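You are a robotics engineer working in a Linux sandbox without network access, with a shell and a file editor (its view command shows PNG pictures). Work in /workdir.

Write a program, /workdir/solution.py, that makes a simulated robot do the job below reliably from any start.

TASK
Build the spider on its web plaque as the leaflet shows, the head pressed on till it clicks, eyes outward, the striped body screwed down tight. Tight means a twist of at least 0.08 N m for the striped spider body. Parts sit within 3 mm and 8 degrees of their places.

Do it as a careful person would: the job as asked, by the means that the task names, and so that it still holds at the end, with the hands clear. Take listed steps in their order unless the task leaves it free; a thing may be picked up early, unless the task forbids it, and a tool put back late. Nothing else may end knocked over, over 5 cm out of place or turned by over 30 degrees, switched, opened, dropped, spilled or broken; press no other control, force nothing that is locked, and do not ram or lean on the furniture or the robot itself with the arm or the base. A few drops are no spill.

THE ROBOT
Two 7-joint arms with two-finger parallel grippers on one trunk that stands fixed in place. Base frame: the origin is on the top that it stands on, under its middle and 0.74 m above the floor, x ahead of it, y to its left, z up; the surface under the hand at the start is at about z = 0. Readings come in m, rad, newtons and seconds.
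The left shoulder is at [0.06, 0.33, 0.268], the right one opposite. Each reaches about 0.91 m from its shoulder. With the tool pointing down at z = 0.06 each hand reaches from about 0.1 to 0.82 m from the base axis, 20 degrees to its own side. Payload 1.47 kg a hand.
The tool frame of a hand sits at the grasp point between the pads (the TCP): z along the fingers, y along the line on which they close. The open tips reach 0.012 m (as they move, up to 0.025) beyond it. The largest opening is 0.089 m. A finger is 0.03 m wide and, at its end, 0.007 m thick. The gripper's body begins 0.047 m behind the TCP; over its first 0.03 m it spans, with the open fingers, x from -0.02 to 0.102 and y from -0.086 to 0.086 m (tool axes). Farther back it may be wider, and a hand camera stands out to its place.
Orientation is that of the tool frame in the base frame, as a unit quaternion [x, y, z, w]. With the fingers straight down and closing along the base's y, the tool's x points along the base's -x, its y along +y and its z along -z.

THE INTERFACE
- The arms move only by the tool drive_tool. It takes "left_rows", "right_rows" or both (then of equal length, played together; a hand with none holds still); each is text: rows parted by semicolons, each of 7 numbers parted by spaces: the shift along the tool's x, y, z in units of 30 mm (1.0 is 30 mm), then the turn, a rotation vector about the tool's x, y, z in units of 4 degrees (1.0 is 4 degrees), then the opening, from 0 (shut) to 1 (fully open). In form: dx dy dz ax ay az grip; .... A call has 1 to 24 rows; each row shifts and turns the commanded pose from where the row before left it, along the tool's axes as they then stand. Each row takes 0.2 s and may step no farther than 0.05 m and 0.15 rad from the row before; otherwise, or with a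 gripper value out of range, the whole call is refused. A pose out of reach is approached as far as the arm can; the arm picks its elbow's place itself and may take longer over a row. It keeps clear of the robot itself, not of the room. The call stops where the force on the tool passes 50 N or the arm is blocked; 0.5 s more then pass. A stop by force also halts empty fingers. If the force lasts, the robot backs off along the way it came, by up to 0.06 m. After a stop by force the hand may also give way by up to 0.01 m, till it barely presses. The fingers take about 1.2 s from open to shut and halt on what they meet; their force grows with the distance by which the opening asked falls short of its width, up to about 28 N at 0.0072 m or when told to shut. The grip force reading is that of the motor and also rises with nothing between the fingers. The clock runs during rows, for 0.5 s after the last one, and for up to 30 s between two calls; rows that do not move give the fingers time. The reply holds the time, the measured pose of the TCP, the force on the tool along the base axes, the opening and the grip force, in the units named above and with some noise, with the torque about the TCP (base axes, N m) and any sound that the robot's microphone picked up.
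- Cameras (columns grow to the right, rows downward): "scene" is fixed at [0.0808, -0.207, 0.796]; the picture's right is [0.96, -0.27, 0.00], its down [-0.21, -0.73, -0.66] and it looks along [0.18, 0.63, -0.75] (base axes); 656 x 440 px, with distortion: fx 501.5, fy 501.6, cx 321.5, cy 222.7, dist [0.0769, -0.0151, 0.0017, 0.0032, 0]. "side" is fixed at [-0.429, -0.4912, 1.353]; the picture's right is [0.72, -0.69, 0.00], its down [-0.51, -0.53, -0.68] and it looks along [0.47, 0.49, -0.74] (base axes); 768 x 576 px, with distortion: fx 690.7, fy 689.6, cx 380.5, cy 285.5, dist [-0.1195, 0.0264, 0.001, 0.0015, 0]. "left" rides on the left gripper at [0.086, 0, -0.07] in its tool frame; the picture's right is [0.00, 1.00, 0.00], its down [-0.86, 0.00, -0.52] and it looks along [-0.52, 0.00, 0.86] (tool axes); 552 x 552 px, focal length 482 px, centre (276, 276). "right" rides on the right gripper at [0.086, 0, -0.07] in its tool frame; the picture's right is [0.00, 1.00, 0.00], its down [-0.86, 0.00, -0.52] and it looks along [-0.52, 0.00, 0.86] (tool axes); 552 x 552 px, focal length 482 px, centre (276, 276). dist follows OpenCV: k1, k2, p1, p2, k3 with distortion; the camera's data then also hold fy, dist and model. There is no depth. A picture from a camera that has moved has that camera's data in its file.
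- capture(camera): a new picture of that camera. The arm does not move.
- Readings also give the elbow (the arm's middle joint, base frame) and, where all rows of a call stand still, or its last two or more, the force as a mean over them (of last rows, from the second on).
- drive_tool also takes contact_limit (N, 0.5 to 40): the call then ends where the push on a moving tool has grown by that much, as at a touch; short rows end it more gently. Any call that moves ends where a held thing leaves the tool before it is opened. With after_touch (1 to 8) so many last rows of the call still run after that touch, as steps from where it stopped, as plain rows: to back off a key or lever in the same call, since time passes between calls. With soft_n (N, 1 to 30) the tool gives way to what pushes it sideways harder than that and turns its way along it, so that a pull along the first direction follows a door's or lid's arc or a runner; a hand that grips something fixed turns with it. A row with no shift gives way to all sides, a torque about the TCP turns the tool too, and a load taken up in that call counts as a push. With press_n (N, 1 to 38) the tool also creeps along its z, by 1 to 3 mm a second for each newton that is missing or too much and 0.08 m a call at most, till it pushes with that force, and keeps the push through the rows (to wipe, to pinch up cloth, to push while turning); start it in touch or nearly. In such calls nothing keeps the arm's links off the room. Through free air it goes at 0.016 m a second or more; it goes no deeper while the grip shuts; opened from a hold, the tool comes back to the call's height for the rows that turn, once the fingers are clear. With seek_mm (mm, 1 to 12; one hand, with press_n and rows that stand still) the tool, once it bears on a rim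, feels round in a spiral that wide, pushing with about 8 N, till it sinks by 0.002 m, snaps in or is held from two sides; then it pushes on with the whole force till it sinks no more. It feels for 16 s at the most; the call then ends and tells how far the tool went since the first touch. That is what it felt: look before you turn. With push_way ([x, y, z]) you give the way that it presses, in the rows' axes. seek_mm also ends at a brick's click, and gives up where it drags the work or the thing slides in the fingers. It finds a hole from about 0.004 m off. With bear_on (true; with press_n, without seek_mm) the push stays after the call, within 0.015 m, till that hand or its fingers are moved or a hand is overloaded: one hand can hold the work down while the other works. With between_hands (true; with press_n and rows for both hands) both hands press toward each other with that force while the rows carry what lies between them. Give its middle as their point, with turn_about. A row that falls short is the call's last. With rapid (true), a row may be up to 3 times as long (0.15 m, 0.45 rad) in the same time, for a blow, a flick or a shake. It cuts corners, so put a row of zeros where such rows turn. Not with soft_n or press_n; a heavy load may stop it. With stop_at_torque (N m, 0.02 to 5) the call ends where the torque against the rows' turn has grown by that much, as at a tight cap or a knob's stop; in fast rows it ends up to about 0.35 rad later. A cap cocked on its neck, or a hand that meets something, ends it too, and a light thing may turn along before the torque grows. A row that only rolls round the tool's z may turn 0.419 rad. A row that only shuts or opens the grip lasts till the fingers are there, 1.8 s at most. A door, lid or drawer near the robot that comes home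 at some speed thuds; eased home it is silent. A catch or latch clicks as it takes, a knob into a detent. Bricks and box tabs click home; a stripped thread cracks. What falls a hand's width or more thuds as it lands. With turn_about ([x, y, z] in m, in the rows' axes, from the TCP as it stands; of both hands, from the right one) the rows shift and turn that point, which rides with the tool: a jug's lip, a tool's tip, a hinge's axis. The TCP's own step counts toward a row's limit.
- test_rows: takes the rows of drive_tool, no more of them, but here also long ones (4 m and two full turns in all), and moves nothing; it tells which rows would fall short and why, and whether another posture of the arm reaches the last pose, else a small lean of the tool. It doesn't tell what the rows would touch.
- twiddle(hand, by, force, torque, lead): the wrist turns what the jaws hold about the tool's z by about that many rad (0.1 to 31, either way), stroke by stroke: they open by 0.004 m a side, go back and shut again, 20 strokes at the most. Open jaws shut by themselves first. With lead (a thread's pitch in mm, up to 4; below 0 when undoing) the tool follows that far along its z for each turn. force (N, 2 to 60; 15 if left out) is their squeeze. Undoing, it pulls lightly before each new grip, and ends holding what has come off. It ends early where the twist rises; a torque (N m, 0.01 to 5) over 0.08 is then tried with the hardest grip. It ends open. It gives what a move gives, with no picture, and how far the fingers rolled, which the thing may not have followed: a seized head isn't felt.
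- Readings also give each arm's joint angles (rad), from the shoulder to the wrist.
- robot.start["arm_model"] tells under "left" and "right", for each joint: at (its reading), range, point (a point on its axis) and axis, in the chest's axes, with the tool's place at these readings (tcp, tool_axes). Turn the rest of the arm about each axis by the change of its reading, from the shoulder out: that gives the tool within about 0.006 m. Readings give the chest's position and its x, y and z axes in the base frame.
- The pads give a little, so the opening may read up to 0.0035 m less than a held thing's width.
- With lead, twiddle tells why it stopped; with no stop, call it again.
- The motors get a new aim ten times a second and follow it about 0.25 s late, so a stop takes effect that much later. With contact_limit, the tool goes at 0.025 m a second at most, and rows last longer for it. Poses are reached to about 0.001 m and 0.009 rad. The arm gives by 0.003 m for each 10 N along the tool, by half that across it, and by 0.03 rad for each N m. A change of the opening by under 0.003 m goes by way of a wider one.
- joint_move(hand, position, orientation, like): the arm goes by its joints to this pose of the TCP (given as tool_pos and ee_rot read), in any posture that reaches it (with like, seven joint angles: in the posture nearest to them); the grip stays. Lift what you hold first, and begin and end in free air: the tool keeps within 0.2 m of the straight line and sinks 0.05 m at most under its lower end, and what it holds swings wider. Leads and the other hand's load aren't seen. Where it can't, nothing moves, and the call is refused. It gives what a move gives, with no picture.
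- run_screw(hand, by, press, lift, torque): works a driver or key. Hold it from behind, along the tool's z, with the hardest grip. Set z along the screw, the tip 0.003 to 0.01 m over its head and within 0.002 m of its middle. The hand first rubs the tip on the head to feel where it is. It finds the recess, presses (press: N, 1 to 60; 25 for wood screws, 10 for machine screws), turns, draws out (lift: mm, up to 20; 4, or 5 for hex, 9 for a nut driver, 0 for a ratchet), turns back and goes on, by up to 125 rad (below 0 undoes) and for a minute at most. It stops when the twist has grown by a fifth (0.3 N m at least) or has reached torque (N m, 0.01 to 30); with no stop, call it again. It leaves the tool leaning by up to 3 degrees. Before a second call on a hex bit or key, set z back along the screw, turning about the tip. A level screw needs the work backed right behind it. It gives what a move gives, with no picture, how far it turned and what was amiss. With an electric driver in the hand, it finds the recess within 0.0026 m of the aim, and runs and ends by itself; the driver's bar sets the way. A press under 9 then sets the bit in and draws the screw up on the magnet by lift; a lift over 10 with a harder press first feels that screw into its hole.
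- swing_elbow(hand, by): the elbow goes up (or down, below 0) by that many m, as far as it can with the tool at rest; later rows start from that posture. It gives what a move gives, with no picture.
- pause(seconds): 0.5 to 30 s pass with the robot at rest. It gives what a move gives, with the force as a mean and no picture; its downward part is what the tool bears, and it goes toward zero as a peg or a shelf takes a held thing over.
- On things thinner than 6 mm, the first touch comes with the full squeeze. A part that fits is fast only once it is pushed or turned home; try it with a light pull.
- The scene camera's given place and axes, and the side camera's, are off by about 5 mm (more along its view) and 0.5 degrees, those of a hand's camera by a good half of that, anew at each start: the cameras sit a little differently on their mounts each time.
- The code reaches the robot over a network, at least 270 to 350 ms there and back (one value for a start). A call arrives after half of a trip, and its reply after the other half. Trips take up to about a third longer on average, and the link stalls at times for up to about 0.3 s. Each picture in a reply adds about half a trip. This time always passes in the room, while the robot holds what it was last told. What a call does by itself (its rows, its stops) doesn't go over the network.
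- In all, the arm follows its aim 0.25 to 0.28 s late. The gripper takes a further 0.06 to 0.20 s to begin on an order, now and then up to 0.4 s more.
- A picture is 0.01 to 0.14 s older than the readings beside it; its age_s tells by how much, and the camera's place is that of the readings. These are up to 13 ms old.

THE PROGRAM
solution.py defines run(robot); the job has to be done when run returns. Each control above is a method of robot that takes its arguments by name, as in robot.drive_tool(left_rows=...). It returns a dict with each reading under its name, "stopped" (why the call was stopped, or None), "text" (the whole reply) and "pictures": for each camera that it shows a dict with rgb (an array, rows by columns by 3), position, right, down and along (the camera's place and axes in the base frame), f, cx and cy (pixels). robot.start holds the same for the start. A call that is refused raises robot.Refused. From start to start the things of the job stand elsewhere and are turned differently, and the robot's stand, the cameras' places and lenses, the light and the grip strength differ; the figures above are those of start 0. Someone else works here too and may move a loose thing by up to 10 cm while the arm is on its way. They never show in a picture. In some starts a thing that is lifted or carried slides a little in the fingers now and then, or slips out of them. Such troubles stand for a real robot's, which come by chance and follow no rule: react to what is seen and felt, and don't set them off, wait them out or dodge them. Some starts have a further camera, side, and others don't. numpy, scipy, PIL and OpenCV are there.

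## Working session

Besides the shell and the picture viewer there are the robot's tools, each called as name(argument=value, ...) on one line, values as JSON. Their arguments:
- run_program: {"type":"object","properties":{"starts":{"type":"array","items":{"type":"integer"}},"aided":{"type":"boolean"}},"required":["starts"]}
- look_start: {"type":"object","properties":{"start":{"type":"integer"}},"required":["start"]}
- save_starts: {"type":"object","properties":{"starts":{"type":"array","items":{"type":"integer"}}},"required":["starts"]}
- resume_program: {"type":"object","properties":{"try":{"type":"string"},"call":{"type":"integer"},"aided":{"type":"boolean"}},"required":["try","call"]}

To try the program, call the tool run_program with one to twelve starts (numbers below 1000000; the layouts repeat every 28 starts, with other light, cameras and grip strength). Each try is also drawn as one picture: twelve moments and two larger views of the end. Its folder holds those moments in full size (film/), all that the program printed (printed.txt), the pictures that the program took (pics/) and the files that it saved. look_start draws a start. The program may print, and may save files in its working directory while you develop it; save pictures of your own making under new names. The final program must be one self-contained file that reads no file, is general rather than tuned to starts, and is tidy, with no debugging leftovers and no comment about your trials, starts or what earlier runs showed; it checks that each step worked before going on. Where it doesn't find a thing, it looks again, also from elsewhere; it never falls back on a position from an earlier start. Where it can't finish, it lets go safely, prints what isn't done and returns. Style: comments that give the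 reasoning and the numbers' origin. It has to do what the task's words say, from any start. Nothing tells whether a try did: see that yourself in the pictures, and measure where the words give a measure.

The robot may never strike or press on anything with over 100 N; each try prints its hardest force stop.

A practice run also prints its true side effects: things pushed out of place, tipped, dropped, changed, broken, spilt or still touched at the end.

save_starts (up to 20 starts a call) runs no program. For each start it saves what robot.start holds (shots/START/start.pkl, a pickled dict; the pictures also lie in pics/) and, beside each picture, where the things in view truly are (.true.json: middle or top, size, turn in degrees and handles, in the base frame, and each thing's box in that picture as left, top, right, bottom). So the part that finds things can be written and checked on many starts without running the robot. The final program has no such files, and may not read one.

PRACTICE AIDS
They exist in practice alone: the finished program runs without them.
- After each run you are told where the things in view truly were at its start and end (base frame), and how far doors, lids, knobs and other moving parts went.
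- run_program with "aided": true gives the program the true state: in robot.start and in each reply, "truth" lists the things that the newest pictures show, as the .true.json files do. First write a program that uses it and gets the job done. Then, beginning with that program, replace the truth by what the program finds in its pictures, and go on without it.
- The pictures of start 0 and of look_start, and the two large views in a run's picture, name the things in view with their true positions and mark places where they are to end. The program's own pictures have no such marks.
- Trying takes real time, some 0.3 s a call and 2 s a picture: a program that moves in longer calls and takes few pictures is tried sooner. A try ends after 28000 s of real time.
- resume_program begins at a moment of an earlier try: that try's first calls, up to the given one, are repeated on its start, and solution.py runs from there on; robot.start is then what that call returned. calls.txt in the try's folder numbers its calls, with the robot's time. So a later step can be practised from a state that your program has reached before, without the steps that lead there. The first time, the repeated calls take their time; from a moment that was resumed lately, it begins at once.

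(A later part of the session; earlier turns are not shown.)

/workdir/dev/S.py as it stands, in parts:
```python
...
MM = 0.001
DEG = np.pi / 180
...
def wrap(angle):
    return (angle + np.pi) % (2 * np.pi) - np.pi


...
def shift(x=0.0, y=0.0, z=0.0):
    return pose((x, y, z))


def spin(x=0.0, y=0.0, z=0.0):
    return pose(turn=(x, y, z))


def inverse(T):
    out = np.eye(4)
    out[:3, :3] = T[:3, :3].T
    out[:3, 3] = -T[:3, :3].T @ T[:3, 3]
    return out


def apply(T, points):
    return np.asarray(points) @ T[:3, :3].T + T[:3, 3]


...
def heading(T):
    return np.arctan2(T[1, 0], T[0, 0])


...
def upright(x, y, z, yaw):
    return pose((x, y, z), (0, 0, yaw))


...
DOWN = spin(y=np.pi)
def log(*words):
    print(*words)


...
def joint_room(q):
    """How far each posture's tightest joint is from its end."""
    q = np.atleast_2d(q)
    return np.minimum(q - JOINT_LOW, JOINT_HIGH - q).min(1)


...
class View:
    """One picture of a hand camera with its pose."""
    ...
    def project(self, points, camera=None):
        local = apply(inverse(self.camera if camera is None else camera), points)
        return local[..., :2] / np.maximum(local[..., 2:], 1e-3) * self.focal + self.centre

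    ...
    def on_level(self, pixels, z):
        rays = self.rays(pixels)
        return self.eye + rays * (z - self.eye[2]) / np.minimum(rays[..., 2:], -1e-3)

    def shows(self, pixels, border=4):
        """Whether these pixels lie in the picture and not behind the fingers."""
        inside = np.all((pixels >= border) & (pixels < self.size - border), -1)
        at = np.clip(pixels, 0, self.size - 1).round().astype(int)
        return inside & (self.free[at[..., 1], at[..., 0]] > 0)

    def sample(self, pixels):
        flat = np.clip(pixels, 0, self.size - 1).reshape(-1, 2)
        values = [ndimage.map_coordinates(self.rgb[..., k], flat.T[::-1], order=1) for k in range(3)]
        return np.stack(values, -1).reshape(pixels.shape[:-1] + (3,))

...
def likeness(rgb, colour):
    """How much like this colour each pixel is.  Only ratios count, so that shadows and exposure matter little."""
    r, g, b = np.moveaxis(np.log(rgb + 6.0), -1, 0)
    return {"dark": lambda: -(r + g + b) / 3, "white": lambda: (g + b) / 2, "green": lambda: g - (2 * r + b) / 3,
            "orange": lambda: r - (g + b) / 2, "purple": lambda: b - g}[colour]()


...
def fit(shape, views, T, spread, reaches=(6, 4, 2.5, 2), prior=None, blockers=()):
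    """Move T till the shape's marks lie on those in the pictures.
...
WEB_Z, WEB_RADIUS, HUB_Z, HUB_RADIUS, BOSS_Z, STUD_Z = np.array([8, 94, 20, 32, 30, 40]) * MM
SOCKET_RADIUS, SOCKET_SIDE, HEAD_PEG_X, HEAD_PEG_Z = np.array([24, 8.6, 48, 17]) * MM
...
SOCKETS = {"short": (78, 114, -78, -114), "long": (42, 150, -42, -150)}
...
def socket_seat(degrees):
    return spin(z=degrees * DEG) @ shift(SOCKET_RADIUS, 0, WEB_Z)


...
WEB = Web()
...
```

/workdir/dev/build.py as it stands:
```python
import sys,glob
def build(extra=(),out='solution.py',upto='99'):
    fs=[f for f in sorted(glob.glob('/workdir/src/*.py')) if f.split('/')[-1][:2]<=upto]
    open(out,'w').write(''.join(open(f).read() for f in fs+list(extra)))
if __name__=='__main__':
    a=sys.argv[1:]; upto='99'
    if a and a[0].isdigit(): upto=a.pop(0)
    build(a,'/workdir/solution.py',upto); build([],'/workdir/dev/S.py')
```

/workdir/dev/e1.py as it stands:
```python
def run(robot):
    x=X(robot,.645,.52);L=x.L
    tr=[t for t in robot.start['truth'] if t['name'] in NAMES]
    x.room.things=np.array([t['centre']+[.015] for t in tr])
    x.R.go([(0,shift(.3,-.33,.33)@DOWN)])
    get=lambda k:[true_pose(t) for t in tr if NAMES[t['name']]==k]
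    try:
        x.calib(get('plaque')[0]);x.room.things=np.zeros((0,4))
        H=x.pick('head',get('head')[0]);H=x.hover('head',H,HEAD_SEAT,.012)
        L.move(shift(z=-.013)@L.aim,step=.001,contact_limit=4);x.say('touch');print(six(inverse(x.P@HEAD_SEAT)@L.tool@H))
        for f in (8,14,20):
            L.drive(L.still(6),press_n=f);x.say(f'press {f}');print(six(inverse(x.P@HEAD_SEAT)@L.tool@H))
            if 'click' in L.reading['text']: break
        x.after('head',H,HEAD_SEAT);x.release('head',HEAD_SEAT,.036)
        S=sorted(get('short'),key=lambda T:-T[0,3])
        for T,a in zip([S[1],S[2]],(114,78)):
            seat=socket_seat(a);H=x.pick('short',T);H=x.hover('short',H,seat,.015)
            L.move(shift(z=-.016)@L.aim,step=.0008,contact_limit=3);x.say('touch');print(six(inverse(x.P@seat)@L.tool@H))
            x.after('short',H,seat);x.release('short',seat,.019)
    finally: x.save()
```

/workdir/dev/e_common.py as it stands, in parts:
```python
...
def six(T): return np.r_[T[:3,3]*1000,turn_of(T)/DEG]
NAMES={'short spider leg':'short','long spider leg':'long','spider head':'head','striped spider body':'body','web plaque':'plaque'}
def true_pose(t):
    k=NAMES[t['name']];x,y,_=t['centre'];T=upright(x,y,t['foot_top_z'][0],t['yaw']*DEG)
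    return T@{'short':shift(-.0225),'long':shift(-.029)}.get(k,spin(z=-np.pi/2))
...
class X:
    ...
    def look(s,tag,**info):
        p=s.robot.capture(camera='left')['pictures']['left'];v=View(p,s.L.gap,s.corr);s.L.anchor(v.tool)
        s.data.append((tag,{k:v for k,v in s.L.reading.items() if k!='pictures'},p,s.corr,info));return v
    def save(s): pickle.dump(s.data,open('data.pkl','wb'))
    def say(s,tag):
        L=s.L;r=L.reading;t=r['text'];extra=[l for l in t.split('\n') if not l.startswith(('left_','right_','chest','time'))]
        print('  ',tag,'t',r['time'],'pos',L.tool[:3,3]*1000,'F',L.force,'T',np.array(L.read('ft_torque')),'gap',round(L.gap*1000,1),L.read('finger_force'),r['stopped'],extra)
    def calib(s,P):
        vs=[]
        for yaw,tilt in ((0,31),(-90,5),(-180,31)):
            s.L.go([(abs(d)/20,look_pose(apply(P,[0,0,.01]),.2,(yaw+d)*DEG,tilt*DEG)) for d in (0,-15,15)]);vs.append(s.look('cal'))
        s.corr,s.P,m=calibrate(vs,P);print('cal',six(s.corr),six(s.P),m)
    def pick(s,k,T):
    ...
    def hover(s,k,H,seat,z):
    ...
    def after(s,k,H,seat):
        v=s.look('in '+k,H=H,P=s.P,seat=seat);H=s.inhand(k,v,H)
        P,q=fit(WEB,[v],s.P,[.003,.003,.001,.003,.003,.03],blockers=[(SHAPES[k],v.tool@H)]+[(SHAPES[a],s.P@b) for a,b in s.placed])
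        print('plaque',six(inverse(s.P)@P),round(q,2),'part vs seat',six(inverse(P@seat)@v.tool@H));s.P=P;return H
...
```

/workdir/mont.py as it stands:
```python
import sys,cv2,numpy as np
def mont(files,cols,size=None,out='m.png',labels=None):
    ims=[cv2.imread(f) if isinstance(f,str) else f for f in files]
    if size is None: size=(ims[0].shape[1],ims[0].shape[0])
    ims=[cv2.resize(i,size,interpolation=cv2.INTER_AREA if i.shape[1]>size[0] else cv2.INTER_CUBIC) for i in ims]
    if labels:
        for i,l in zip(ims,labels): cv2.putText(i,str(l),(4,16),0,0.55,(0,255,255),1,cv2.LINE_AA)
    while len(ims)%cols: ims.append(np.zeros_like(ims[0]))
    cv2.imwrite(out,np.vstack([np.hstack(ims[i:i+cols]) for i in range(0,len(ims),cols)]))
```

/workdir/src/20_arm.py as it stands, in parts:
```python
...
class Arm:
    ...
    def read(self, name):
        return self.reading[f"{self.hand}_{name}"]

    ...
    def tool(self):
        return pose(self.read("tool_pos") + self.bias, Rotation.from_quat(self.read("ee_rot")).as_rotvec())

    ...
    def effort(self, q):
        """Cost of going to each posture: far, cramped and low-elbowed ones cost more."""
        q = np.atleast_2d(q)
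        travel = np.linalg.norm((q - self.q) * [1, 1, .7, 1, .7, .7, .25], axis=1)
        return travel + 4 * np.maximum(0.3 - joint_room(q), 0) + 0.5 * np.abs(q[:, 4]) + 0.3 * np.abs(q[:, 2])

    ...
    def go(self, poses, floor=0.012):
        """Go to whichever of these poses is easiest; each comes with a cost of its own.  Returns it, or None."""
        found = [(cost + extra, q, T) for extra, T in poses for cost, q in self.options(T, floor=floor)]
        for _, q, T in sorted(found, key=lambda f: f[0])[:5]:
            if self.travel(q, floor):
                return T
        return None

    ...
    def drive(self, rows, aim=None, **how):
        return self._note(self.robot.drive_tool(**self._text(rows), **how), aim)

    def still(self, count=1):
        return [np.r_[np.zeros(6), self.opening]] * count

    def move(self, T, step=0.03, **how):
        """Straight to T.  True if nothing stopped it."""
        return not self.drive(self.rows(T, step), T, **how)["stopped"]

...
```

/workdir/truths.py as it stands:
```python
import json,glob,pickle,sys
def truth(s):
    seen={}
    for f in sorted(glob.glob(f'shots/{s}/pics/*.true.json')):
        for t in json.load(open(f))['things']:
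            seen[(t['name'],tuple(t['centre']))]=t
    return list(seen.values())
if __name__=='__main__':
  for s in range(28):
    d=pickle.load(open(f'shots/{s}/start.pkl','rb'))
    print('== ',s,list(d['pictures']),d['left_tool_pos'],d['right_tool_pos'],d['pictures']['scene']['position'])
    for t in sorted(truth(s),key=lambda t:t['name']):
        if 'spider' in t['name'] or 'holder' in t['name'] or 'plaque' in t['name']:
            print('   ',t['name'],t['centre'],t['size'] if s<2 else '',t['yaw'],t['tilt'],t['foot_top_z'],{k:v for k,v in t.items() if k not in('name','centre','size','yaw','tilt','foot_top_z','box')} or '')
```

run_program(starts=[0], aided=true)

```text
start 0: the program ran to its end; ended at 170 s after 119 calls; force stops 0; side effects: none; picture: runs/008_start0/film.png
truly, at the start (base frame, m): web plaque middle [0.353, 0.33, 0.02], turned -86.0 degrees; long spider leg middle [0.482, 0.324, 0.021], turned -105.0 degrees; long spider leg middle [0.386, 0.577, 0.021], turned 167.0 degrees; long spider leg middle [0.295, 0.582, 0.021], turned -111.0 degrees; short spider leg middle [0.356, 0.052, 0.019], turned 77.0 degrees; short spider leg middle [0.216, 0.235, 0.019], turned 92.0 degrees; short spider leg middle [0.174, 0.352, 0.019], turned -37.0 degrees; short spider leg middle [0.363, 0.158, 0.023], turned 113.0 degrees; spider head middle [0.458, 0.562, 0.014], turned -79.0 degrees; striped spider body middle [0.459, 0.098, 0.021], turned 93.0 degrees; long leg holder middle [0.29, 0.484, 0.007], turned 90.0 degrees; spider leaflet middle [0.621, 0.343, 0.133], turned -90.0 degrees; flat skeleton foot middle [0.41, -0.07, 0.006], turned -93.0 degrees; shin bone middle [0.33, -0.07, 0.006], turned -76.0 degrees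; short leg holder middle [0.32, 0.165, 0.007], turned -90.0 degrees; upper arm bone middle [0.41, -0.125, 0.006], turned -97.0 degrees
truly, at the end (base frame, m): web plaque middle [0.325, 0.335, 0.02], turned -86.0 degrees; long spider leg middle [0.482, 0.324, 0.021], turned -105.0 degrees; long spider leg middle [0.386, 0.577, 0.021], turned 167.0 degrees; long spider leg middle [0.295, 0.582, 0.021], turned -111.0 degrees; short spider leg middle [0.367, 0.288, 0.027], turned -67.0 degrees; short spider leg middle [0.278, 0.295, 0.027], turned -106.0 degrees; short spider leg middle [0.174, 0.352, 0.019], turned -37.0 degrees; short spider leg middle [0.363, 0.158, 0.023], turned 113.0 degrees; spider head middle [0.076, 0.465, 0.014], turned 6.0 degrees; striped spider body middle [0.459, 0.098, 0.021], turned 93.0 degrees; short leg holder middle [0.32, 0.165, 0.007], turned -90.0 degrees; long leg holder middle [0.29, 0.484, 0.007], turned 90.0 degrees; coffin plaque middle [0.34, -0.26, 0.01], turned -90.0 degrees; spider leaflet middle [0.621, 0.343, 0.133], turned -90.0 degrees; forearm bone middle [0.245, -0.07, 0.006], turned -77.0 degrees; shin bone middle [0.33, -0.07, 0.006], turned -76.0 degrees
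] gap 19.0 0.0 None ["left joints allow a turn about the tool's z of: [5.934, -1.745]"]
done [ 0.82 -0.22 -4.21  0.05 -1.86  1.18] 0.6831301455107548
go True
pre short [217.62 213.92  -0.06  -0.    -0.    92.44] 0.30962643910608423
pre2 short [217.48 212.61  -0.06  -0.01  -0.01  92.12] 0.33653846153846156
   down t 126.2 pos [216.45 241.65  47.57] F [-0.8  0.2  0.2] T [ 0.   -0.01 -0.03] gap 34.9 0.0 None ["left joints allow a turn about the tool's z of: [5.061, -2.269]"]
   shut t 128.1 pos [216.45 241.65  47.57] F [ 0.4 -0.5 -0.1] T [-0.01  0.   -0.03] gap 13.2 28.1 None ["left joints allow a turn about the tool's z of: [5.061, -2.269]"]
   lifted t 129.4 pos [214.85 242.35  97.37] F [ 0.2 -0.3 -0.1] T [-0.01 -0.03  0.04] gap 13.2 28.4 None ["left joints allow a turn about the tool's z of: [5.061, -2.269]"]
inhand [ 1.94 -0.12 -2.12] [ 0.16 -8.94 -0.3 ] 0.22 vs nominal [ 6.8   0.17 -5.59  0.14 -8.78 -0.44]
refused it found no way there; nothing moved [-0.25 -0.44  0.55  2.8  -1.37  0.01  1.58] [0.07]
refused it found no way there; nothing moved [-0.05 -0.43  0.34  2.79 -1.5   0.02  1.68] [0.09]
refused it found no way there; nothing moved [-0.43 -0.49  0.76  2.79 -1.21  0.02  1.46] [0.06]
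go False
inhand [ 2.64 -0.17 -3.19] [-0.27  5.41  0.16] 0.85 vs nominal [ 6.88 -0.2  -6.36 -0.13 -3.37 -0.29]
plaque [ 0.92  0.01  0.48  0.01 -0.   -0.82] 0.06 part vs seat [  2.38  -5.99  19.39  -0.4    4.97 -14.13]
inhand [ 1.49  0.01 -1.43] [ 0.55  4.91 -0.35] 0.95 vs nominal [ 5.89  0.24 -5.66  0.45  1.54 -0.63]
plaque [-0.    0.44 -0.25 -0.01  0.    0.41] 0.07 part vs seat [  2.33 -61.84  17.61   0.49   4.28  -3.63]
settled [  4.49 -63.81  17.18   0.58   3.76  -3.61]
   touch t 164.5 pos [276.84 290.37  64.26] F [ 0.5 -0.3  0.1] T [-0.01 -0.03  0.  ] gap 13.3 28.3 None ["left joints allow a turn about the tool's z of: [6.283, 0.0]"]
[  4.2  -60.89   1.68   0.59   3.75  -4.09]
inhand [ 0.55 -0.   -0.49] [-0.4   0.44 -0.01] 0.96 vs nominal [ 6.22  0.04 -5.98  0.05  1.98 -0.64]
plaque [-0.28  0.22 -0.55 -0.01  0.01 -0.16] 0.06 part vs seat [  4.67 -61.32   1.85   0.13   4.2   -3.97]
   open t 166.7 pos [276.88 290.17  64.1 ] F [ 0.2 -0.7  0.2] T [-0.01 -0.03  0.  ] gap 18.8 0.1 None ["left joints allow a turn about the tool's z of: [6.283, 0.0]"]
   up t 169.4 pos [270.28 293.47 111.3 ] F [0.  0.4 0.7] T [ 0.01 -0.01  0.04] gap 18.8 0.0 None ["left joints allow a turn about the tool's z of: [6.283, 0.0]"]
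done [ 0.44 -1.81 -0.93 -1.43 -1.67  3.09] 0.10285714285714286
```

```bash
cd /workdir && sed -e 's/\["left joints allow[^"]*"\(, \)\?/[/' runs/008_start0/printed.txt | head -52 | cut -c1-230
```

```text
cal [ 2.36  4.22 17.32  1.48 -0.25 -0.11] [ 353.63  328.92    0.     -0.     -0.   -178.92] 0.0
go True
pre head [ 459.    562.99   -0.06   -0.03    0.02 -165.58] 0.3923164158765429
pre2 head [ 458.48  563.28   -0.15   -0.05    0.05 -164.02] 0.29185891587843726
   down t 28.0 pos [457.21 562.51  29.74] F [-0.2  0.3  1.1] T [-0.01 -0.01 -0.03] gap 50.2 0.0 None []
   shut t 29.7 pos [457.21 562.51  29.74] F [ 0.3 -0.4 -0.3] T [0.   0.05 0.02] gap 27.6 28.4 None []
   lifted t 31.0 pos [457.31 562.01  77.64] F [ 0.5  0.2 -0.4] T [-0.01 -0.04  0.02] gap 27.6 27.8 None []
inhand [-5.01  0.61 -6.41] [ 0.07 -0.4  -5.25] 0.85 vs nominal [-4.36  0.16 -6.3  -0.08 -0.42 -5.25]
go True
inhand [-0.81 -0.01 -1.23] [ 0.06 -0.99 -0.22] 0.84 vs nominal [-4.95  0.21 -7.53 -0.07 -1.41 -5.48]
plaque [-0.32  0.82  0.94 -0.   -0.02 -0.97] 0.11 part vs seat [ 0.3   0.27 13.56  0.03 -1.04  0.63]
inhand [-0.11 -0.   -0.12] [ 0.07 -0.02 -0.03] 0.84 vs nominal [-5.05  0.23 -7.65 -0.   -1.43 -5.5 ]
plaque [ 0.77 -0.13  0.01  0.01 -0.01 -0.75] 0.06 part vs seat [-1.24  0.2  11.77  0.01  0.24  0.86]
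settled [ 0.07  0.43 11.3  -0.   -0.25 -0.05]
   touch t 49.7 pos [297.73 328.25  49.68] F [ 0.1 -0.2  1.4] T [ 0.03 -0.02 -0.01] gap 27.6 27.9 stopped in row 11 (left hand): the force on the tool changed by as much as was asked; the commanded pose now lies on the row's line,
[-0.33  0.12  3.2  -0.   -0.25 -0.05]
   press 8 t 51.8 pos [298.13 328.15  49.48] F [-1.6  0.   7.6] T [0.02 0.06 0.  ] gap 27.6 27.7 None []
[-0.81  0.22  3.02 -0.01 -0.14 -0.05]
   press 14 t 53.9 pos [298.43 328.05  49.48] F [-5.9 -0.9 14.8] T [0.01 0.13 0.  ] gap 27.6 28.2 None []
[-1.11  0.31  3.02 -0.01 -0.14 -0.05]
   press 20 t 56.0 pos [298.83 328.05  49.18] F [-8.7 -0.5 21.8] T [0.02 0.12 0.  ] gap 27.6 28.1 None []
[-1.51  0.31  2.72 -0.01 -0.14 -0.05]
inhand [-0.21  0.06  0.05] [ 0.09 -0.21 -0.39] 0.82 vs nominal [-5.21  0.33 -7.6   0.08 -1.64 -5.89]
plaque [ 1.07  1.78  0.18 -0.01  0.01 -1.15] 0.06 part vs seat [-2.59 -0.11  2.91 -0.08 -0.39  0.62]
   open t 59.1 pos [298.5  327.56  49.69] F [0.9 0.  0.6] T [-0.01 -0.02  0.01] gap 35.4 0.0 None []
   up t 61.5 pos [296.17 327.1   92.92] F [ 0.  -0.1 -0.6] T [ 0.02 -0.03 -0.03] gap 35.4 0.0 None []
done [-1.83 -0.32  1.3  -0.79 -0.33  0.32] 0.7647058823529411
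other posture [-0.39 -0.02  1.13  2.46  0.02  0.68 -1.08] [-0.53 -0.02  1.27  2.46  0.03  0.68 -1.08]
go True
pre short [351.53  31.51  -0.09   0.    -0.    76.92] 0.38125
pre2 short [351.58  30.83  -0.1   -0.02  -0.02  76.44] 0.3266130583337207
   down t 78.6 pos [357.53  59.11  47.88] F [ 0.1  1.1 -0.7] T [ 0.01 -0.01 -0.01] gap 35.4 0.1 None []
   shut t 80.5 pos [357.63  59.31  47.68] F [-0.6  1.2  0.2] T [-0.02  0.    0.02] gap 12.9 28.3 None []
   lifted t 81.8 pos [359.03  60.31  98.98] F [0.5 0.9 0.6] T [-0.02 -0.02  0.  ] gap 12.9 27.6 None []
inhand [-0.36  0.13 -0.74] [-0.14 -1.97 -0.26] 0.37 vs nominal [ 0.9  -0.54 -1.91 -0.15 -2.13 -0.43]
go True
inhand [ 3.98  0.39 -3.72] [-0.27 -1.77  0.1 ] 0.83 vs nominal [ 5.97 -0.38 -6.18 -0.42 -3.91 -0.33]
plaque [-0.39  0.58  0.45  0.01  0.01  0.64] 0.04 part vs seat [ 3.35  0.63 14.34 -0.29 -1.14 -0.6 ]
inhand [ 2.02  0.06 -2.22] [-0.12  3.5   0.15] 0.93 vs nominal [ 6.28 -0.45 -6.85 -0.53 -0.41 -0.2 ]
plaque [ 0.14 -0.21  0.33  0.01  0.   -0.39] 0.06 part vs seat [ 0.75  0.93 13.74  0.14  3.82  0.44]
settled [ 0.13  0.17 14.85  0.21 -0.05 -0.09]
   touch t 109.9 pos [370.03 282.59  63.17] F [-0.5  0.8 -0.1] T [-0.01 -0.01  0.02] gap 12.9 27.7 None []
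[-0.31 -0.09 -0.95  0.21 -0.05 -0.09]
inhand [ 1.13 -0.02 -1.07] [0.26 2.16 0.03] 0.92 vs nominal [ 6.32 -0.35 -6.99 -0.27  1.75 -0.18]
plaque [ 0.18 -0.21  0.23  0.    0.02 -1.  ] 0.05 part vs seat [-0.13  0.37 -0.91  0.47  2.11  0.92]
   open t 111.9 pos [369.91 282.74  63.69] F [-0.2  0.3  0.5] T [ 0.05 -0.03 -0.02] gap 19.0 0.1 None []
   up t 114.3 pos [369.83 283.18 115.36] F [-1.6 -0.1  0.3] T [ 0.    0.06 -0.02] gap 19.0 0.0 None []
done [ 0.82 -0.22 -4.21  0.05 -1.86  1.18] 0.6831301455107548
go True
pre short [217.62 213.92  -0.06  -0.    -0.    92.44] 0.30962643910608423
pre2 short [217.48 212.61  -0.06  -0.01  -0.01  92.12] 0.33653846153846156
   down t 126.2 pos [216.45 241.65  47.57] F [-0.8  0.2  0.2] T [ 0.   -0.01 -0.03] gap 34.9 0.0 None []
```

```bash
cd /workdir && cat > dev/show.py <<'E'
from geo import *
import sys,glob
def load(n): return pickle.load(open(glob.glob(f'runs/{int(n):03d}_*/data.pkl')[0],'rb'))
def vw(d): return View(d[2],d[1]['left_finger_gap'],d[3])
def im(d,g=.6): return (255*(d[2]['rgb'][::-1,::-1,::-1]/255.)**g).astype(np.uint8)
if __name__=='__main__':
    E=load(sys.argv[1]);ids=[int(a) for a in sys.argv[2:]] or range(len(E));n=len(ids);c=min(n,6 if n>12 else 4 if n>6 else 3);s=min(1600//c,552)
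    mont([im(E[i]) for i in ids],c,(s,s),'pics/v1.png',labels=[f'{i} {E[i][0]}' for i in ids])
E
python3 dev/show.py 8 $(seq 3 20)
```

```text
(no output)
```

View /workdir/pics/v1.png

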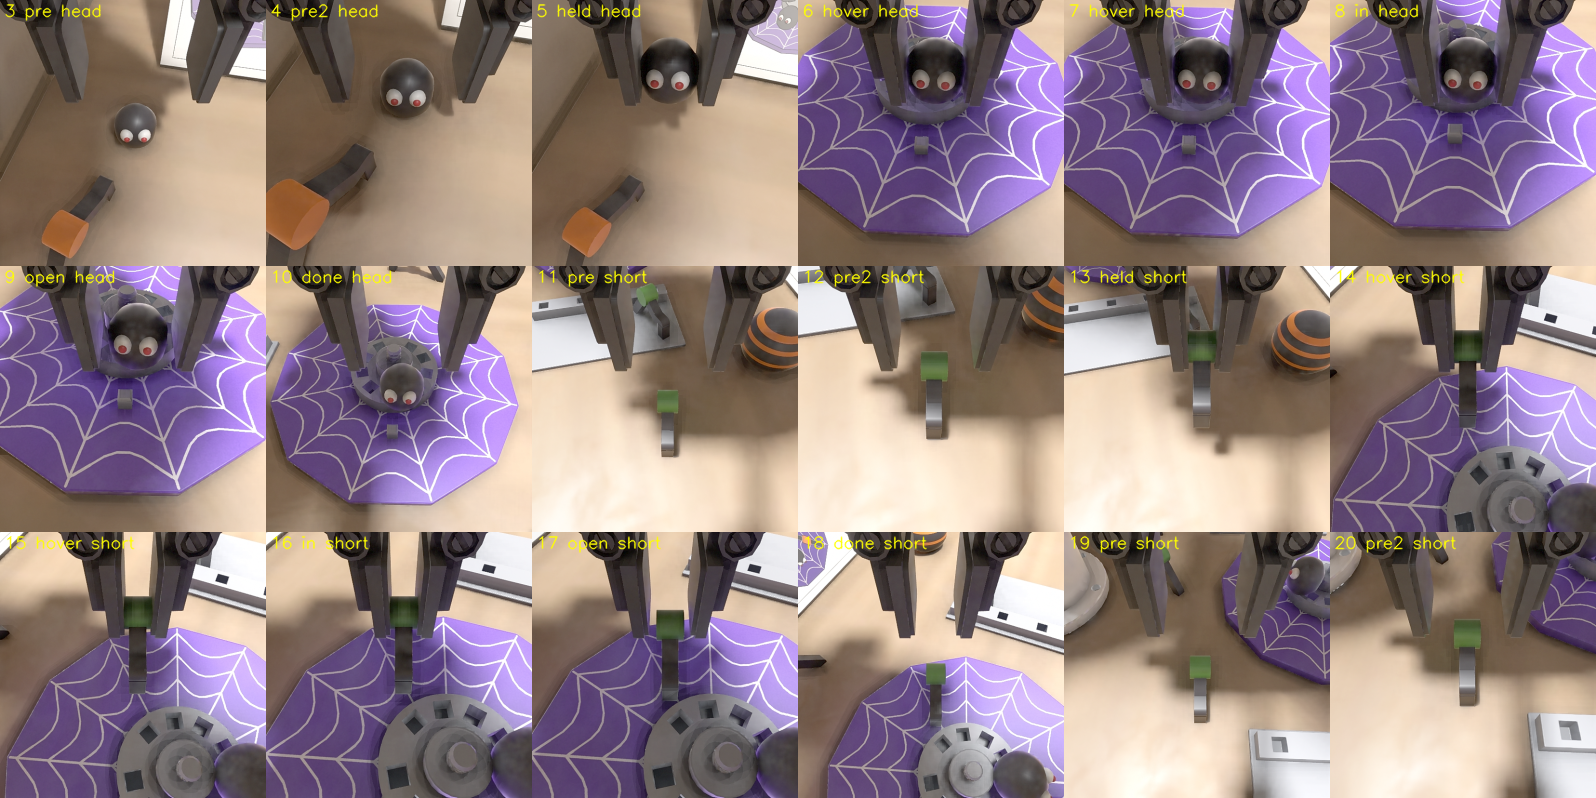

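```bash
cd /workdir
cat > src/40_find.py <<'E'


# ---------------------------------------------------------------------------------------------------------------
# Finding things in a picture
# ---------------------------------------------------------------------------------------------------------------

def from_above(view, centre, half, step, z):
    """The level z round this centre as if seen from above: colours, where they are seen, and each cell's place."""
    ticks = np.arange(-half, half + step / 2, step)
    x, y = np.meshgrid(centre[0] + ticks, centre[1] + ticks)
    places = np.stack([x, y, np.full_like(x, z)], -1)
    pixels = view.project(places)
    return cv2.remap(view.rgb, pixels.astype(np.float32), None, cv2.INTER_LINEAR), view.shows(pixels), places


def plaque_direction(view, plaque):
    """The web repeats every 30 degrees.  Of the twelve ways, take the one that has dark sockets and a grey peg."""
    square = np.array([(x, y, HUB_Z - WEB_Z) for x in (-.003, 0, .003) for y in (-.003, 0, .003)])
    sockets = np.vstack([apply(socket_seat(a), square) for a in SOCKETS["short"] + SOCKETS["long"]])
    between = np.vstack([apply(socket_seat(a), square * [1, .4, 1]) for a in (-20, 0, 20, 60, 96, 132, 180, -132, -96, -60)])
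    peg = square * [.5, .5, 0] + [HEAD_PEG_X, 0, HEAD_PEG_Z - MM]
    ways, scores = [plaque @ spin(z=30 * k * DEG) for k in range(12)], []
    for T in ways:
        dark, top, grey = (view.sample(view.project(apply(T, p))) for p in (sockets, between, peg))
        scores.append((likeness(dark, "dark").mean() - likeness(top, "dark").mean(), -likeness(grey, "purple").mean()))
    total = np.sum((scores - np.mean(scores, 0)) / (np.std(scores, 0) + 0.01), 1)
    return ways[total.argmax()]


def find_plaque(view, blockers=()):
    """The plaque's pose, wherever it lies in this view, and the share of the web that fits; or None and 0."""
    rgb, seen, places = from_above(view, view.on_level(view.centre, WEB_Z), 0.40, 4 * MM, WEB_Z)
    purple = np.where(seen, np.where(likeness(rgb, "purple") > 0.15, 1, -1), 0).astype(np.float32)
    radius = np.hypot(*np.mgrid[-28:29, -28:29]) * 4 * MM
    disc = ((radius > HUB_RADIUS) & (radius < WEB_RADIUS - 6 * MM)) * 1.0 - (radius > WEB_RADIUS + 4 * MM) * (radius < .112)
    score = cv2.filter2D(purple + seen * 0.5, -1, (disc - 1.0 * (radius < HUB_RADIUS - 6 * MM)).astype(np.float32))
    best = (None, 0.0)
    for _ in range(3):
        peak = np.unravel_index(score.argmax(), score.shape)
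        if score[peak] < 0.25 * np.sum(disc > 0):
            break
        score[np.linalg.norm(places - places[peak], axis=2) < 0.05] = 0
        # Slide and turn the web over the thin bright lines there.
        rgb, seen, _ = from_above(view, places[peak], 0.115, MM, WEB_Z)
        green = np.log(rgb[..., 1] + 8)
        lines = np.minimum(cv2.morphologyEx(green, cv2.MORPH_TOPHAT, np.ones((5, 5))), 0.4) * seen
        lines = cv2.GaussianBlur(lines, (0, 0), 1.3)
        turns = np.arange(0, 30, 1.5) * DEG
        cells = [np.round(apply(spin(z=a), WEB.points)[:, :2] / MM).astype(int) + 115 for a in turns]
        votes = np.array([sum(lines[j - 24:j + 25, i - 24:i + 25] for i, j in c) for c in cells])
        a, j, i = np.unravel_index(votes.argmax(), votes.shape)
        T = upright(*(places[peak][:2] + (np.array([i, j]) - 24) * MM), 0, turns[a])
        T, share = fit(WEB, [view], T, [.004, .004, .006, .01, .01, .05], (6, 4, 2.5), blockers=blockers)
        if share > best[1]:
            best = (T, share)
        if share > 0.6:
            break
    return (plaque_direction(view, best[0]), best[1]) if best[1] > 0.35 else (None, 0.0)
E
python3 dev/build.py; cat > dev/t3.py <<'E'
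from show import *
from truths import truth
E=load(8)
for d in E[:3]+E[6:11]+E[14:]:
    t0=time.time();T,q=find_plaque(View(d[2],d[1]['left_finger_gap'],CORR7));print(d[0],None if T is None else (T[:3,3]*1000,round(heading(T)/DEG,1)),round(q,2),round(time.time()-t0,2))
for s in range(28):
    st=pickle.load(open(f'shots/{s}/start.pkl','rb'));t=[t for t in truth(s) if t['name']=='web plaque'][0]
    T,q=find_plaque(View(st['pictures']['left'],.089));print(s,None if T is None else ((T[:3,3]-t['centre'])[:2]*1000,T[2,3].round(4),round(wrap(heading(T)-(t['yaw']-90)*DEG)/DEG,1)),round(q,2))
E
python3 dev/t3.py
```

```text
cal (array([323.94, 335.32,  -0.53]), np.float64(-176.2)) 0.98 0.29
cal (array([323.7 , 335.57,  -0.42]), np.float64(-176.2)) 0.99 0.21
cal (array([323.31, 335.59,  -0.41]), np.float64(-176.2)) 0.99 0.21
hover head (array([323.99, 335.32,  -0.26]), np.float64(33.8)) 0.96 0.19
hover head (array([324.14, 335.4 ,  -0.29]), np.float64(33.8)) 0.95 0.18
in head (array([325.72, 335.36,  -0.09]), np.float64(33.8)) 0.94 0.18
open head (array([325.85, 335.36,  -0.03]), np.float64(33.8)) 0.95 0.18
done head (array([325.84, 335.61,  -0.3 ]), np.float64(-176.2)) 0.97 0.18
hover short (array([325.56, 335.73,  -0.27]), np.float64(-176.2)) 0.92 0.16
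hover short (array([325.8 , 335.59,  -0.32]), np.float64(-176.2)) 0.9 0.17
in short (array([325.61, 335.84,  -0.02]), np.float64(-176.2)) 0.91 0.12
open short (array([325.52, 335.66,  -0.16]), np.float64(-176.2)) 0.92 0.16
done short (array([325.82, 335.97,  -0.47]), np.float64(-176.2)) 0.9 0.19
pre short (array([326.43, 335.71,   0.07]), np.float64(63.9)) 1.0 0.16
pre2 short None 0.0 0.02
held short (array([326.4 , 335.53,   0.02]), np.float64(63.8)) 0.91 0.18
hover short (array([325.86, 335.42,  -0.13]), np.float64(-176.2)) 0.76 0.2
hover short (array([325.87, 335.3 ,  -0.35]), np.float64(-176.2)) 0.89 0.18
in short (array([326.04, 335.38,  -0.14]), np.float64(-176.2)) 0.88 0.18
open short (array([326.04, 335.4 ,  -0.09]), np.float64(-176.2)) 0.85 0.13
done short (array([326.06, 335.57,  -0.45]), np.float64(-176.2)) 0.87 0.14
0 (array([570.22, 163.67]), np.float64(-0.0001), np.float64(159.6)) 0.41
1 (array([ 1.38, -6.24]), np.float64(-0.0047), np.float64(-0.2)) 0.97
2 None 0.0
3 (array([-1.14, -0.31]), np.float64(-0.0068), np.float64(0.2)) 0.98
4 (array([553.05, 268.34]), np.float64(0.0001), np.float64(167.2)) 0.37
5 None 0.0
6 None 0.0
7 (array([ 3.48, -0.4 ]), np.float64(-0.0045), np.float64(-0.3)) 0.99
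8 (array([-1.65, -3.73]), np.float64(0.0004), np.float64(-0.5)) 0.88
9 None 0.0
10 (array([-1.06, -2.05]), np.float64(0.0011), np.float64(90.3)) 0.97
11 (array([ 3.16, -4.51]), np.float64(-0.0027), np.float64(0.3)) 0.97
12 (array([ 4.37, -2.54]), np.float64(-0.0065), np.float64(0.3)) 0.95
13 (array([ 4.06, -1.11]), np.float64(-0.0056), np.float64(-0.3)) 0.78
14 (array([-1.05, -2.28]), np.float64(-0.0019), np.float64(0.5)) 0.97
15 (array([ 3.26, -0.3 ]), np.float64(-0.0032), np.float64(90.9)) 0.98
16 (array([-0.56,  3.04]), np.float64(-0.0058), np.float64(-0.2)) 0.97
17 (array([-0.88, -2.9 ]), np.float64(0.0003), np.float64(89.8)) 0.96
18 (array([-2.04,  0.2 ]), np.float64(0.0015), np.float64(0.0)) 0.97
19 (array([-5.89, -0.5 ]), np.float64(0.0024), np.float64(0.0)) 0.88
20 (array([-4.27, -0.7 ]), np.float64(0.0076), np.float64(0.1)) 0.97
21 (array([ 1.11, -4.84]), np.float64(-0.0001), np.float64(-0.0)) 0.97
22 (array([-2.36,  1.43]), np.float64(-0.0021), np.float64(-0.4)) 0.99
23 (array([-2.2 ,  0.15]), np.float64(0.0031), np.float64(-0.1)) 0.87
24 None 0.0
25 (array([ 0.36, -0.87]), np.float64(-0.001), np.float64(-0.0)) 1.0
26 (array([-1.18, -2.37]), np.float64(-0.0009), np.float64(89.5)) 0.99
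27 (array([ 0.71, -0.59]), np.float64(0.0019), np.float64(0.2)) 0.86
```

```bash
cd /workdir && python3 - <<'E'
p='/workdir/src/40_find.py';s=open(p).read()
s=s.replace("if share > 0.6:","if share > 0.7:").replace("best[1] > 0.35","best[1] > 0.55");open(p,'w').write(s)
p='/workdir/src/20_arm.py';s=open(p).read()
s=s.replace("""        return travel + 4 * np.maximum(0.3 - joint_room(q), 0) + 0.5 * np.abs(q[:, 4]) + 0.3 * np.abs(q[:, 2])""",
"""        straight = 12 * np.maximum(0.3 - np.abs(q[:, 5]), 0)      # a straight wrist can't make small moves every way
        return travel + straight + 4 * np.maximum(0.3 - joint_room(q), 0) + 0.5 * np.abs(q[:, 4]) + 0.3 * np.abs(q[:, 2])""");open(p,'w').write(s)
p='/workdir/dev/e_common.py';s=open(p).read()
s=s.replace(""";vs.append(s.look('cal'))""",""";vs.append(s.look('cal'));P=find_plaque(vs[-1])[0]""")
s=s.replace("if not l.startswith(('left_','right_','chest','time'))","if not l.startswith(('left','right','chest','time'))")
s=s.replace("r['stopped'],extra)","str(r['stopped'])[:60],[e[:200] for e in extra if not e.startswith('stopped')])")
open(p,'w').write(s)
E
python3 dev/build.py dev/e_common.py dev/e1.py
```

```text
(no output)
```

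run_program(starts=[0], aided=true)

```text
start 0: the program ran to its end; ended at 175 s after 127 calls; force stops 0; side effects: none; picture: runs/009_start0/film.png
truly, at the start (base frame, m): web plaque middle [0.353, 0.33, 0.02], turned -86.0 degrees; long spider leg middle [0.482, 0.324, 0.021], turned -105.0 degrees; long spider leg middle [0.386, 0.577, 0.021], turned 167.0 degrees; long spider leg middle [0.295, 0.582, 0.021], turned -111.0 degrees; short spider leg middle [0.356, 0.052, 0.019], turned 77.0 degrees; short spider leg middle [0.216, 0.235, 0.019], turned 92.0 degrees; short spider leg middle [0.174, 0.352, 0.019], turned -37.0 degrees; short spider leg middle [0.363, 0.158, 0.023], turned 113.0 degrees; spider head middle [0.458, 0.562, 0.014], turned -79.0 degrees; striped spider body middle [0.459, 0.098, 0.021], turned 93.0 degrees; long leg holder middle [0.29, 0.484, 0.007], turned 90.0 degrees; spider leaflet middle [0.621, 0.343, 0.133], turned -90.0 degrees; flat skeleton foot middle [0.41, -0.07, 0.006], turned -93.0 degrees; shin bone middle [0.33, -0.07, 0.006], turned -76.0 degrees; short leg holder middle [0.32, 0.165, 0.007], turned -90.0 degrees; upper arm bone middle [0.41, -0.125, 0.006], turned -97.0 degrees
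truly, at the end (base frame, m): web plaque middle [0.354, 0.333, 0.02], turned -87.0 degrees; long spider leg middle [0.482, 0.324, 0.021], turned -105.0 degrees; long spider leg middle [0.386, 0.577, 0.021], turned 167.0 degrees; long spider leg middle [0.295, 0.582, 0.021], turned -111.0 degrees; short spider leg middle [0.375, 0.292, 0.027], turned -63.0 degrees; short spider leg middle [0.218, 0.243, 0.006], turned -23.0 degrees; short spider leg middle [0.174, 0.352, 0.019], turned -37.0 degrees; short spider leg middle [0.363, 0.158, 0.023], turned 113.0 degrees; spider head middle [0.307, 0.33, 0.022], turned -86.0 degrees; striped spider body middle [0.459, 0.098, 0.021], turned 93.0 degrees; short leg holder middle [0.32, 0.165, 0.007], turned -90.0 degrees; long leg holder middle [0.29, 0.484, 0.007], turned 90.0 degrees; spider leaflet middle [0.621, 0.343, 0.133], turned -90.0 degrees; coffin plaque middle [0.34, -0.26, 0.01], turned -90.0 degrees; shin bone middle [0.33, -0.07, 0.006], turned -76.0 degrees; forearm bone middle [0.245, -0.07, 0.006], turned -77.0 degrees
: the force on the tool changed  []
[ 0.48  0.62 10.22 -0.5  -0.09  0.13]
inhand [ 0.6   0.01 -0.53] [-0.32  1.11 -0.11] 0.96 vs nominal [ 1.12  0.49 -0.32 -0.24  0.39 -0.51]
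plaque [ 0.33  0.14  0.06  0.02  0.01 -0.02] 0.99 part vs seat [ 0.24  0.42 10.52 -0.68  1.05 -0.15]
   open t 115.2 pos [376.4  285.2   66.57] F [ 0.4 -0.2  0.1] T [0.02 0.01 0.02] gap 18.7 0.1 None []
   up t 117.8 pos [377.37 285.1  116.26] F [-0.2 -0.4 -0.3] T [-0.02 -0.02  0.02] gap 18.7 0.0 None []
done [-3.27 -0.58  2.53 -2.27  5.59 -2.14] 0.8107500778232878
go True
pre short [216.15 213.46   0.13  -0.01   0.01  91.4 ] 0.487012987012987
pre2 short [216.12 212.89   0.04   0.01  -0.    91.35] 0.4883859390152859
   down t 133.1 pos [215.46 242.2   47.88] F [-0.2  0.1  0.7] T [-0.01  0.01 -0.01] gap 34.6 0.1 None []
   shut t 134.9 pos [215.46 242.2   47.78] F [ 0.3 -1.3  0.6] T [0.02 0.   0.02] gap 13.2 27.8 None []
   lifted t 136.2 pos [216.26 244.    96.18] F [0.3 0.  1.2] T [ 0.01  0.03 -0.02] gap 13.2 27.6 None []
inhand [ 1.35  0.31 -0.98] [-0.11  1.33  0.14] 0.44 vs nominal [ 0.62  0.04 -0.7  -0.18  1.24  0.35]
refused it found no way there; nothing moved [-0.16 -0.42  0.38  2.79 -1.35  0.    1.52] [0.08]
refused it found no way there; nothing moved [-0.35 -0.43  0.59  2.79 -1.22  0.01  1.42] [0.07]
refused it found no way there; nothing moved [ 0.02 -0.44  0.17  2.79 -1.49  0.01  1.62] [0.1]
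go False
inhand [-0.73  0.09  0.88] [-0.17 -1.98 -0.4 ] 0.84 vs nominal [ 0.92  0.21 -0.64 -0.35 -0.74 -0.04]
plaque [-0.48  0.87  0.05  0.03  0.01 -0.01] 0.96 part vs seat [ -1.01  -5.66  19.97   0.52  -2.26 -12.12]
inhand [ 0.14 -0.02 -0.11] [-0.11  0.4  -0.28] 0.9 vs nominal [ 0.85  0.25 -0.59 -0.46 -0.34 -0.32]
plaque [-2.02 -2.27 -0.08  0.01 -0.01 -0.1 ] 0.94 part vs seat [ 11.83 -40.2   17.62   0.46  -0.12 -11.48]
settled [ 13.86 -44.35  17.36   0.91  -0.74 -10.95]
   touch t 169.8 pos [292.77 277.35  57.57] F [ 0.8 -0.1 -0.7] T [0.01 0.01 0.01] gap 13.2 27.7 None []
[ 14.74 -46.46   1.26   0.91  -0.74 -10.95]
inhand [ 0.61  0.02 -0.59] [ 0.26  0.94 -0.02] 0.87 vs nominal [ 0.98  0.41 -0.78 -0.2   0.59 -0.35]
plaque [-0.09  0.03  0.18  0.01 -0.01 -0.01] 0.91 part vs seat [ 15.03 -46.34   0.57   1.29   0.28 -11.  ]
   open t 171.7 pos [292.76 277.23  57.19] F [-0.2  0.4  0.5] T [-0.05  0.    0.02] gap 18.8 0.1 None []
   up t 174.1 pos [298.16 281.05 107.18] F [-0.3  0.   0.5] T [-0.01  0.01 -0.02] gap 18.8 0.0 None []
done [ 3.23  1.91 -1.85  6.13 -3.69 -1.78] 0.3107344632768362
```

```bash
cd /workdir && head -58 runs/009_start0/printed.txt | cut -c1-230
```

```text
cal [ 3.34  0.3   8.73  0.09 -0.28  0.6 ] [ 352.98  330.67    0.     -0.     -0.   -177.12] 0.23692135784751703
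go True
pre head [ 458.46  562.54   -0.21   -0.03   -0.03 -170.35] 0.7919463087248322
pre2 head [ 458.71  562.35   -0.4    -0.07   -0.05 -169.83] 0.8247422680412371
   down t 26.9 pos [456.57 561.82  29.38] F [-0.2 -0.2  0.1] T [-0.07  0.02  0.01] gap 50.2 0.1 None []
   shut t 28.6 pos [457.27 561.62  29.58] F [-0.5  0.1  0.1] T [0.02 0.01 0.02] gap 27.6 28.1 None []
   lifted t 29.9 pos [457.97 562.12  79.48] F [ 0.1  0.3 -0.7] T [ 0.01 -0.01  0.  ] gap 27.6 27.6 None []
inhand [0.46 0.03 1.27] [-0.41  0.81  0.5 ] 0.94 vs nominal [ 0.63 -0.45  1.3  -0.25  0.98  0.46]
go True
inhand [-0.77  0.01 -1.08] [-0.07 -0.76  0.09] 0.86 vs nominal [-0.   -0.46  0.23 -0.32  0.22  0.55]
plaque [ 0.26  0.8   0.57 -0.08  0.04 -0.03] 0.97 part vs seat [-1.68 -1.07 14.49 -0.22 -0.61  0.06]
inhand [ 0.    0.03 -0.01] [ 0.02 -0.03 -0.13] 0.86 vs nominal [ 0.   -0.43  0.22 -0.29  0.19  0.42]
plaque [-0.28  0.02  0.07 -0.03  0.02  0.01] 0.96 part vs seat [-0.1   0.43 12.5  -0.53 -0.1  -0.17]
settled [-0.31  1.13 13.4   0.04 -0.23 -0.15]
   touch t 53.5 pos [303.24 328.01  43.77] F [-0.5  0.3  0.2] T [-0.01 -0.02 -0.02] gap 27.6 28.0 stopped in row 9 (left hand): the force on the tool changed  []
[-0.01 -1.1   5.39 -0.19 -0.22  0.2 ]
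   press 8 t 55.6 pos [303.34 328.01  41.37] F [-2.   0.1  5.8] T [0.04 0.06 0.03] gap 27.6 27.9 None []
[-0.1  -1.09  2.99 -0.19 -0.22  0.2 ]
   press 14 t 57.7 pos [303.74 328.01  37.67] F [-5.2  0.3 16.4] T [ 0.    0.14 -0.03] gap 27.6 27.5 None ['heard: snap']
[-0.44 -1.06 -0.71 -0.19 -0.34  0.08]
   press 20 t 59.8 pos [304.04 328.01  37.47] F [-6.5  1.2 16.8] T [ 0.    0.09 -0.03] gap 27.6 27.3 None []
[-0.74 -1.04 -0.91 -0.19 -0.34  0.08]
inhand [-0.17  0.   -0.16] [-0.05 -0.64  0.09] 0.81 vs nominal [-0.03 -0.44  0.06 -0.34 -0.45  0.51]
plaque [-0.34 -0.73  0.04 -0.02  0.02 -0.38] 0.95 part vs seat [-0.4  -0.15 -1.24 -0.3  -0.86  0.51]
   open t 62.4 pos [303.73 328.02  37.43] F [ 0.3 -0.3  0. ] T [ 0.03  0.01 -0.01] gap 35.7 0.0 None []
   up t 64.8 pos [303.07 327.86  80.17] F [-0.2  0.4  0.3] T [-0.01  0.    0.  ] gap 35.7 0.1 None []
done [-0.18 -0.05 -2.4  -0.38 -0.98  0.33] 0.8774193548387097
other posture [-0.41 -0.01  1.15  2.46  0.02  0.68 -1.07] [-0.53 -0.02  1.27  2.46  0.03  0.68 -1.08]
go True
pre short [350.3   31.42   0.12  -0.01   0.02  75.82] 0.6022571258588316
pre2 short [350.47  31.19  -0.08  -0.01  -0.05  75.65] 0.5537615429439274
   down t 81.8 pos [357.23  59.52  47.76] F [-0.4  0.6 -0.1] T [-0.01  0.   -0.03] gap 35.7 0.1 None []
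   shut t 83.7 pos [357.13  59.42  47.76] F [-0.2 -0.2 -0.6] T [0.03 0.03 0.01] gap 13.0 27.8 None []
   lifted t 84.9 pos [356.23  61.02  95.56] F [-0.9  0.7  0.8] T [-0.02 -0.01 -0.02] gap 13.0 27.6 None []
inhand [ 1.53  0.91 -0.84] [ 0.18  1.11 -0.39] 0.57 vs nominal [ 1.17  0.46 -0.71  0.14  1.08 -0.04]
go True
inhand [-0.74 -0.01  0.93] [ 0.18 -1.34 -0.29] 0.87 vs nominal [ 1.13  0.66 -0.33  0.32 -0.26 -0.33]
plaque [-0.78 -1.57 -0.55  0.02  0.02  0.06] 1.0 part vs seat [ 0.01 -1.   20.    0.26 -1.24 -0.44]
inhand [-0.28  0.04  0.26] [-0.24 -0.46 -0.06] 0.91 vs nominal [ 1.09  0.59 -0.26  0.07 -0.72 -0.39]
plaque [-0.06 -0.14  0.09  0.01  0.02  0.01] 0.98 part vs seat [-1.21  0.56 15.43 -0.06 -0.28 -0.53]
settled [ 0.7  -0.72 14.12 -0.5  -0.09  0.13]
   touch t 113.0 pos [378.41 285.04  65.85] F [ 0.7 -0.7  0.5] T [-0.02 -0.03 -0.01] gap 13.0 27.9 stopped in row 8 (left hand): the force on the tool changed  []
[ 0.48  0.62 10.22 -0.5  -0.09  0.13]
inhand [ 0.6   0.01 -0.53] [-0.32  1.11 -0.11] 0.96 vs nominal [ 1.12  0.49 -0.32 -0.24  0.39 -0.51]
plaque [ 0.33  0.14  0.06  0.02  0.01 -0.02] 0.99 part vs seat [ 0.24  0.42 10.52 -0.68  1.05 -0.15]
   open t 115.2 pos [376.4  285.2   66.57] F [ 0.4 -0.2  0.1] T [0.02 0.01 0.02] gap 18.7 0.1 None []
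   up t 117.8 pos [377.37 285.1  116.26] F [-0.2 -0.4 -0.3] T [-0.02 -0.02  0.02] gap 18.7 0.0 None []
done [-3.27 -0.58  2.53 -2.27  5.59 -2.14] 0.8107500778232878
go True
pre short [216.15 213.46   0.13  -0.01   0.01  91.4 ] 0.487012987012987
pre2 short [216.12 212.89   0.04   0.01  -0.    91.35] 0.4883859390152859
   down t 133.1 pos [215.46 242.2   47.88] F [-0.2  0.1  0.7] T [-0.01  0.01 -0.01] gap 34.6 0.1 None []
   shut t 134.9 pos [215.46 242.2   47.78] F [ 0.3 -1.3  0.6] T [0.02 0.   0.02] gap 13.2 27.8 None []
   lifted t 136.2 pos [216.26 244.    96.18] F [0.3 0.  1.2] T [ 0.01  0.03 -0.02] gap 13.2 27.6 None []
inhand [ 1.35  0.31 -0.98] [-0.11  1.33  0.14] 0.44 vs nominal [ 0.62  0.04 -0.7  -0.18  1.24  0.35]
refused it found no way there; nothing moved [-0.16 -0.42  0.38  2.79 -1.35  0.    1.52] [0.08]
refused it found no way there; nothing moved [-0.35 -0.43  0.59  2.79 -1.22  0.01  1.42] [0.07]
refused it found no way there; nothing moved [ 0.02 -0.44  0.17  2.79 -1.49  0.01  1.62] [0.1]
```

```bash
cd /workdir
python3 - <<'E'
p='/workdir/src/20_arm.py';s=open(p).read()
s=s.replace("straight = 12 * np.maximum(0.3 - np.abs(q[:, 5]), 0)      # a straight wrist can't make small moves every way","straight = 15 * np.clip(0.3 - q[:, 5], 0, 0.4)            # the robot balks at a straight or a flipped wrist")
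open(p,'w').write(s)
E
cat > dev/e1.py <<'E'
def run(robot):
    x=X(robot,.645,.52);L=x.L
    tr=[t for t in robot.start['truth'] if t['name'] in NAMES]
    x.room.things=np.array([t['centre']+[.015] for t in tr])
    x.R.go([(0,shift(.3,-.33,.33)@DOWN)])
    get=lambda k:[true_pose(t) for t in tr if NAMES[t['name']]==k]
    try:
        x.calib(get('plaque')[0]);x.room.things=np.zeros((0,4))
        seat=socket_seat(150);k='long'
        H=x.pick(k,get(k)[0]);H=x.hover(k,H,seat,.015)
        rel=lambda:six(inverse(x.P@seat)@L.tool@H)
        for how,off in [('press',(0,0)),('press',(1,0)),('press',(0,1)),('press',(-1,0)),('press',(0,-1.5)),('soft',(0,1)),('soft',(1,0)),('soft',(-1,-1)),('seek',(0,0)),('seek',(1.5,0)),('seek',(0,1.5)),('seek',(-1.5,-1.5))]:
            print('=====',how,off)
            aim=x.P@seat@shift(off[0]*MM,off[1]*MM,.014)@inverse(H);L.move(aim,step=.005);print(rel())
            for _ in range(2):
                e=aim[:3,3]-L.tool[:3,3];L.move(shift(*e*.8)@L.aim);print(rel())
            if how=='press': L.drive(L.still(12),press_n=3)
            if how=='soft': L.drive(L.still(12),press_n=3,soft_n=1)
            if how=='seek': L.drive(L.still(3),press_n=4,seek_mm=3)
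            x.say(how);print(rel())
            H=x.after(k,H,seat)
            L.move(shift(z=.014-rel()[2]*MM)@L.tool,step=.003)
    finally: x.save()
E
python3 dev/build.py dev/e_common.py dev/e1.py
```

```text
(no output)
```

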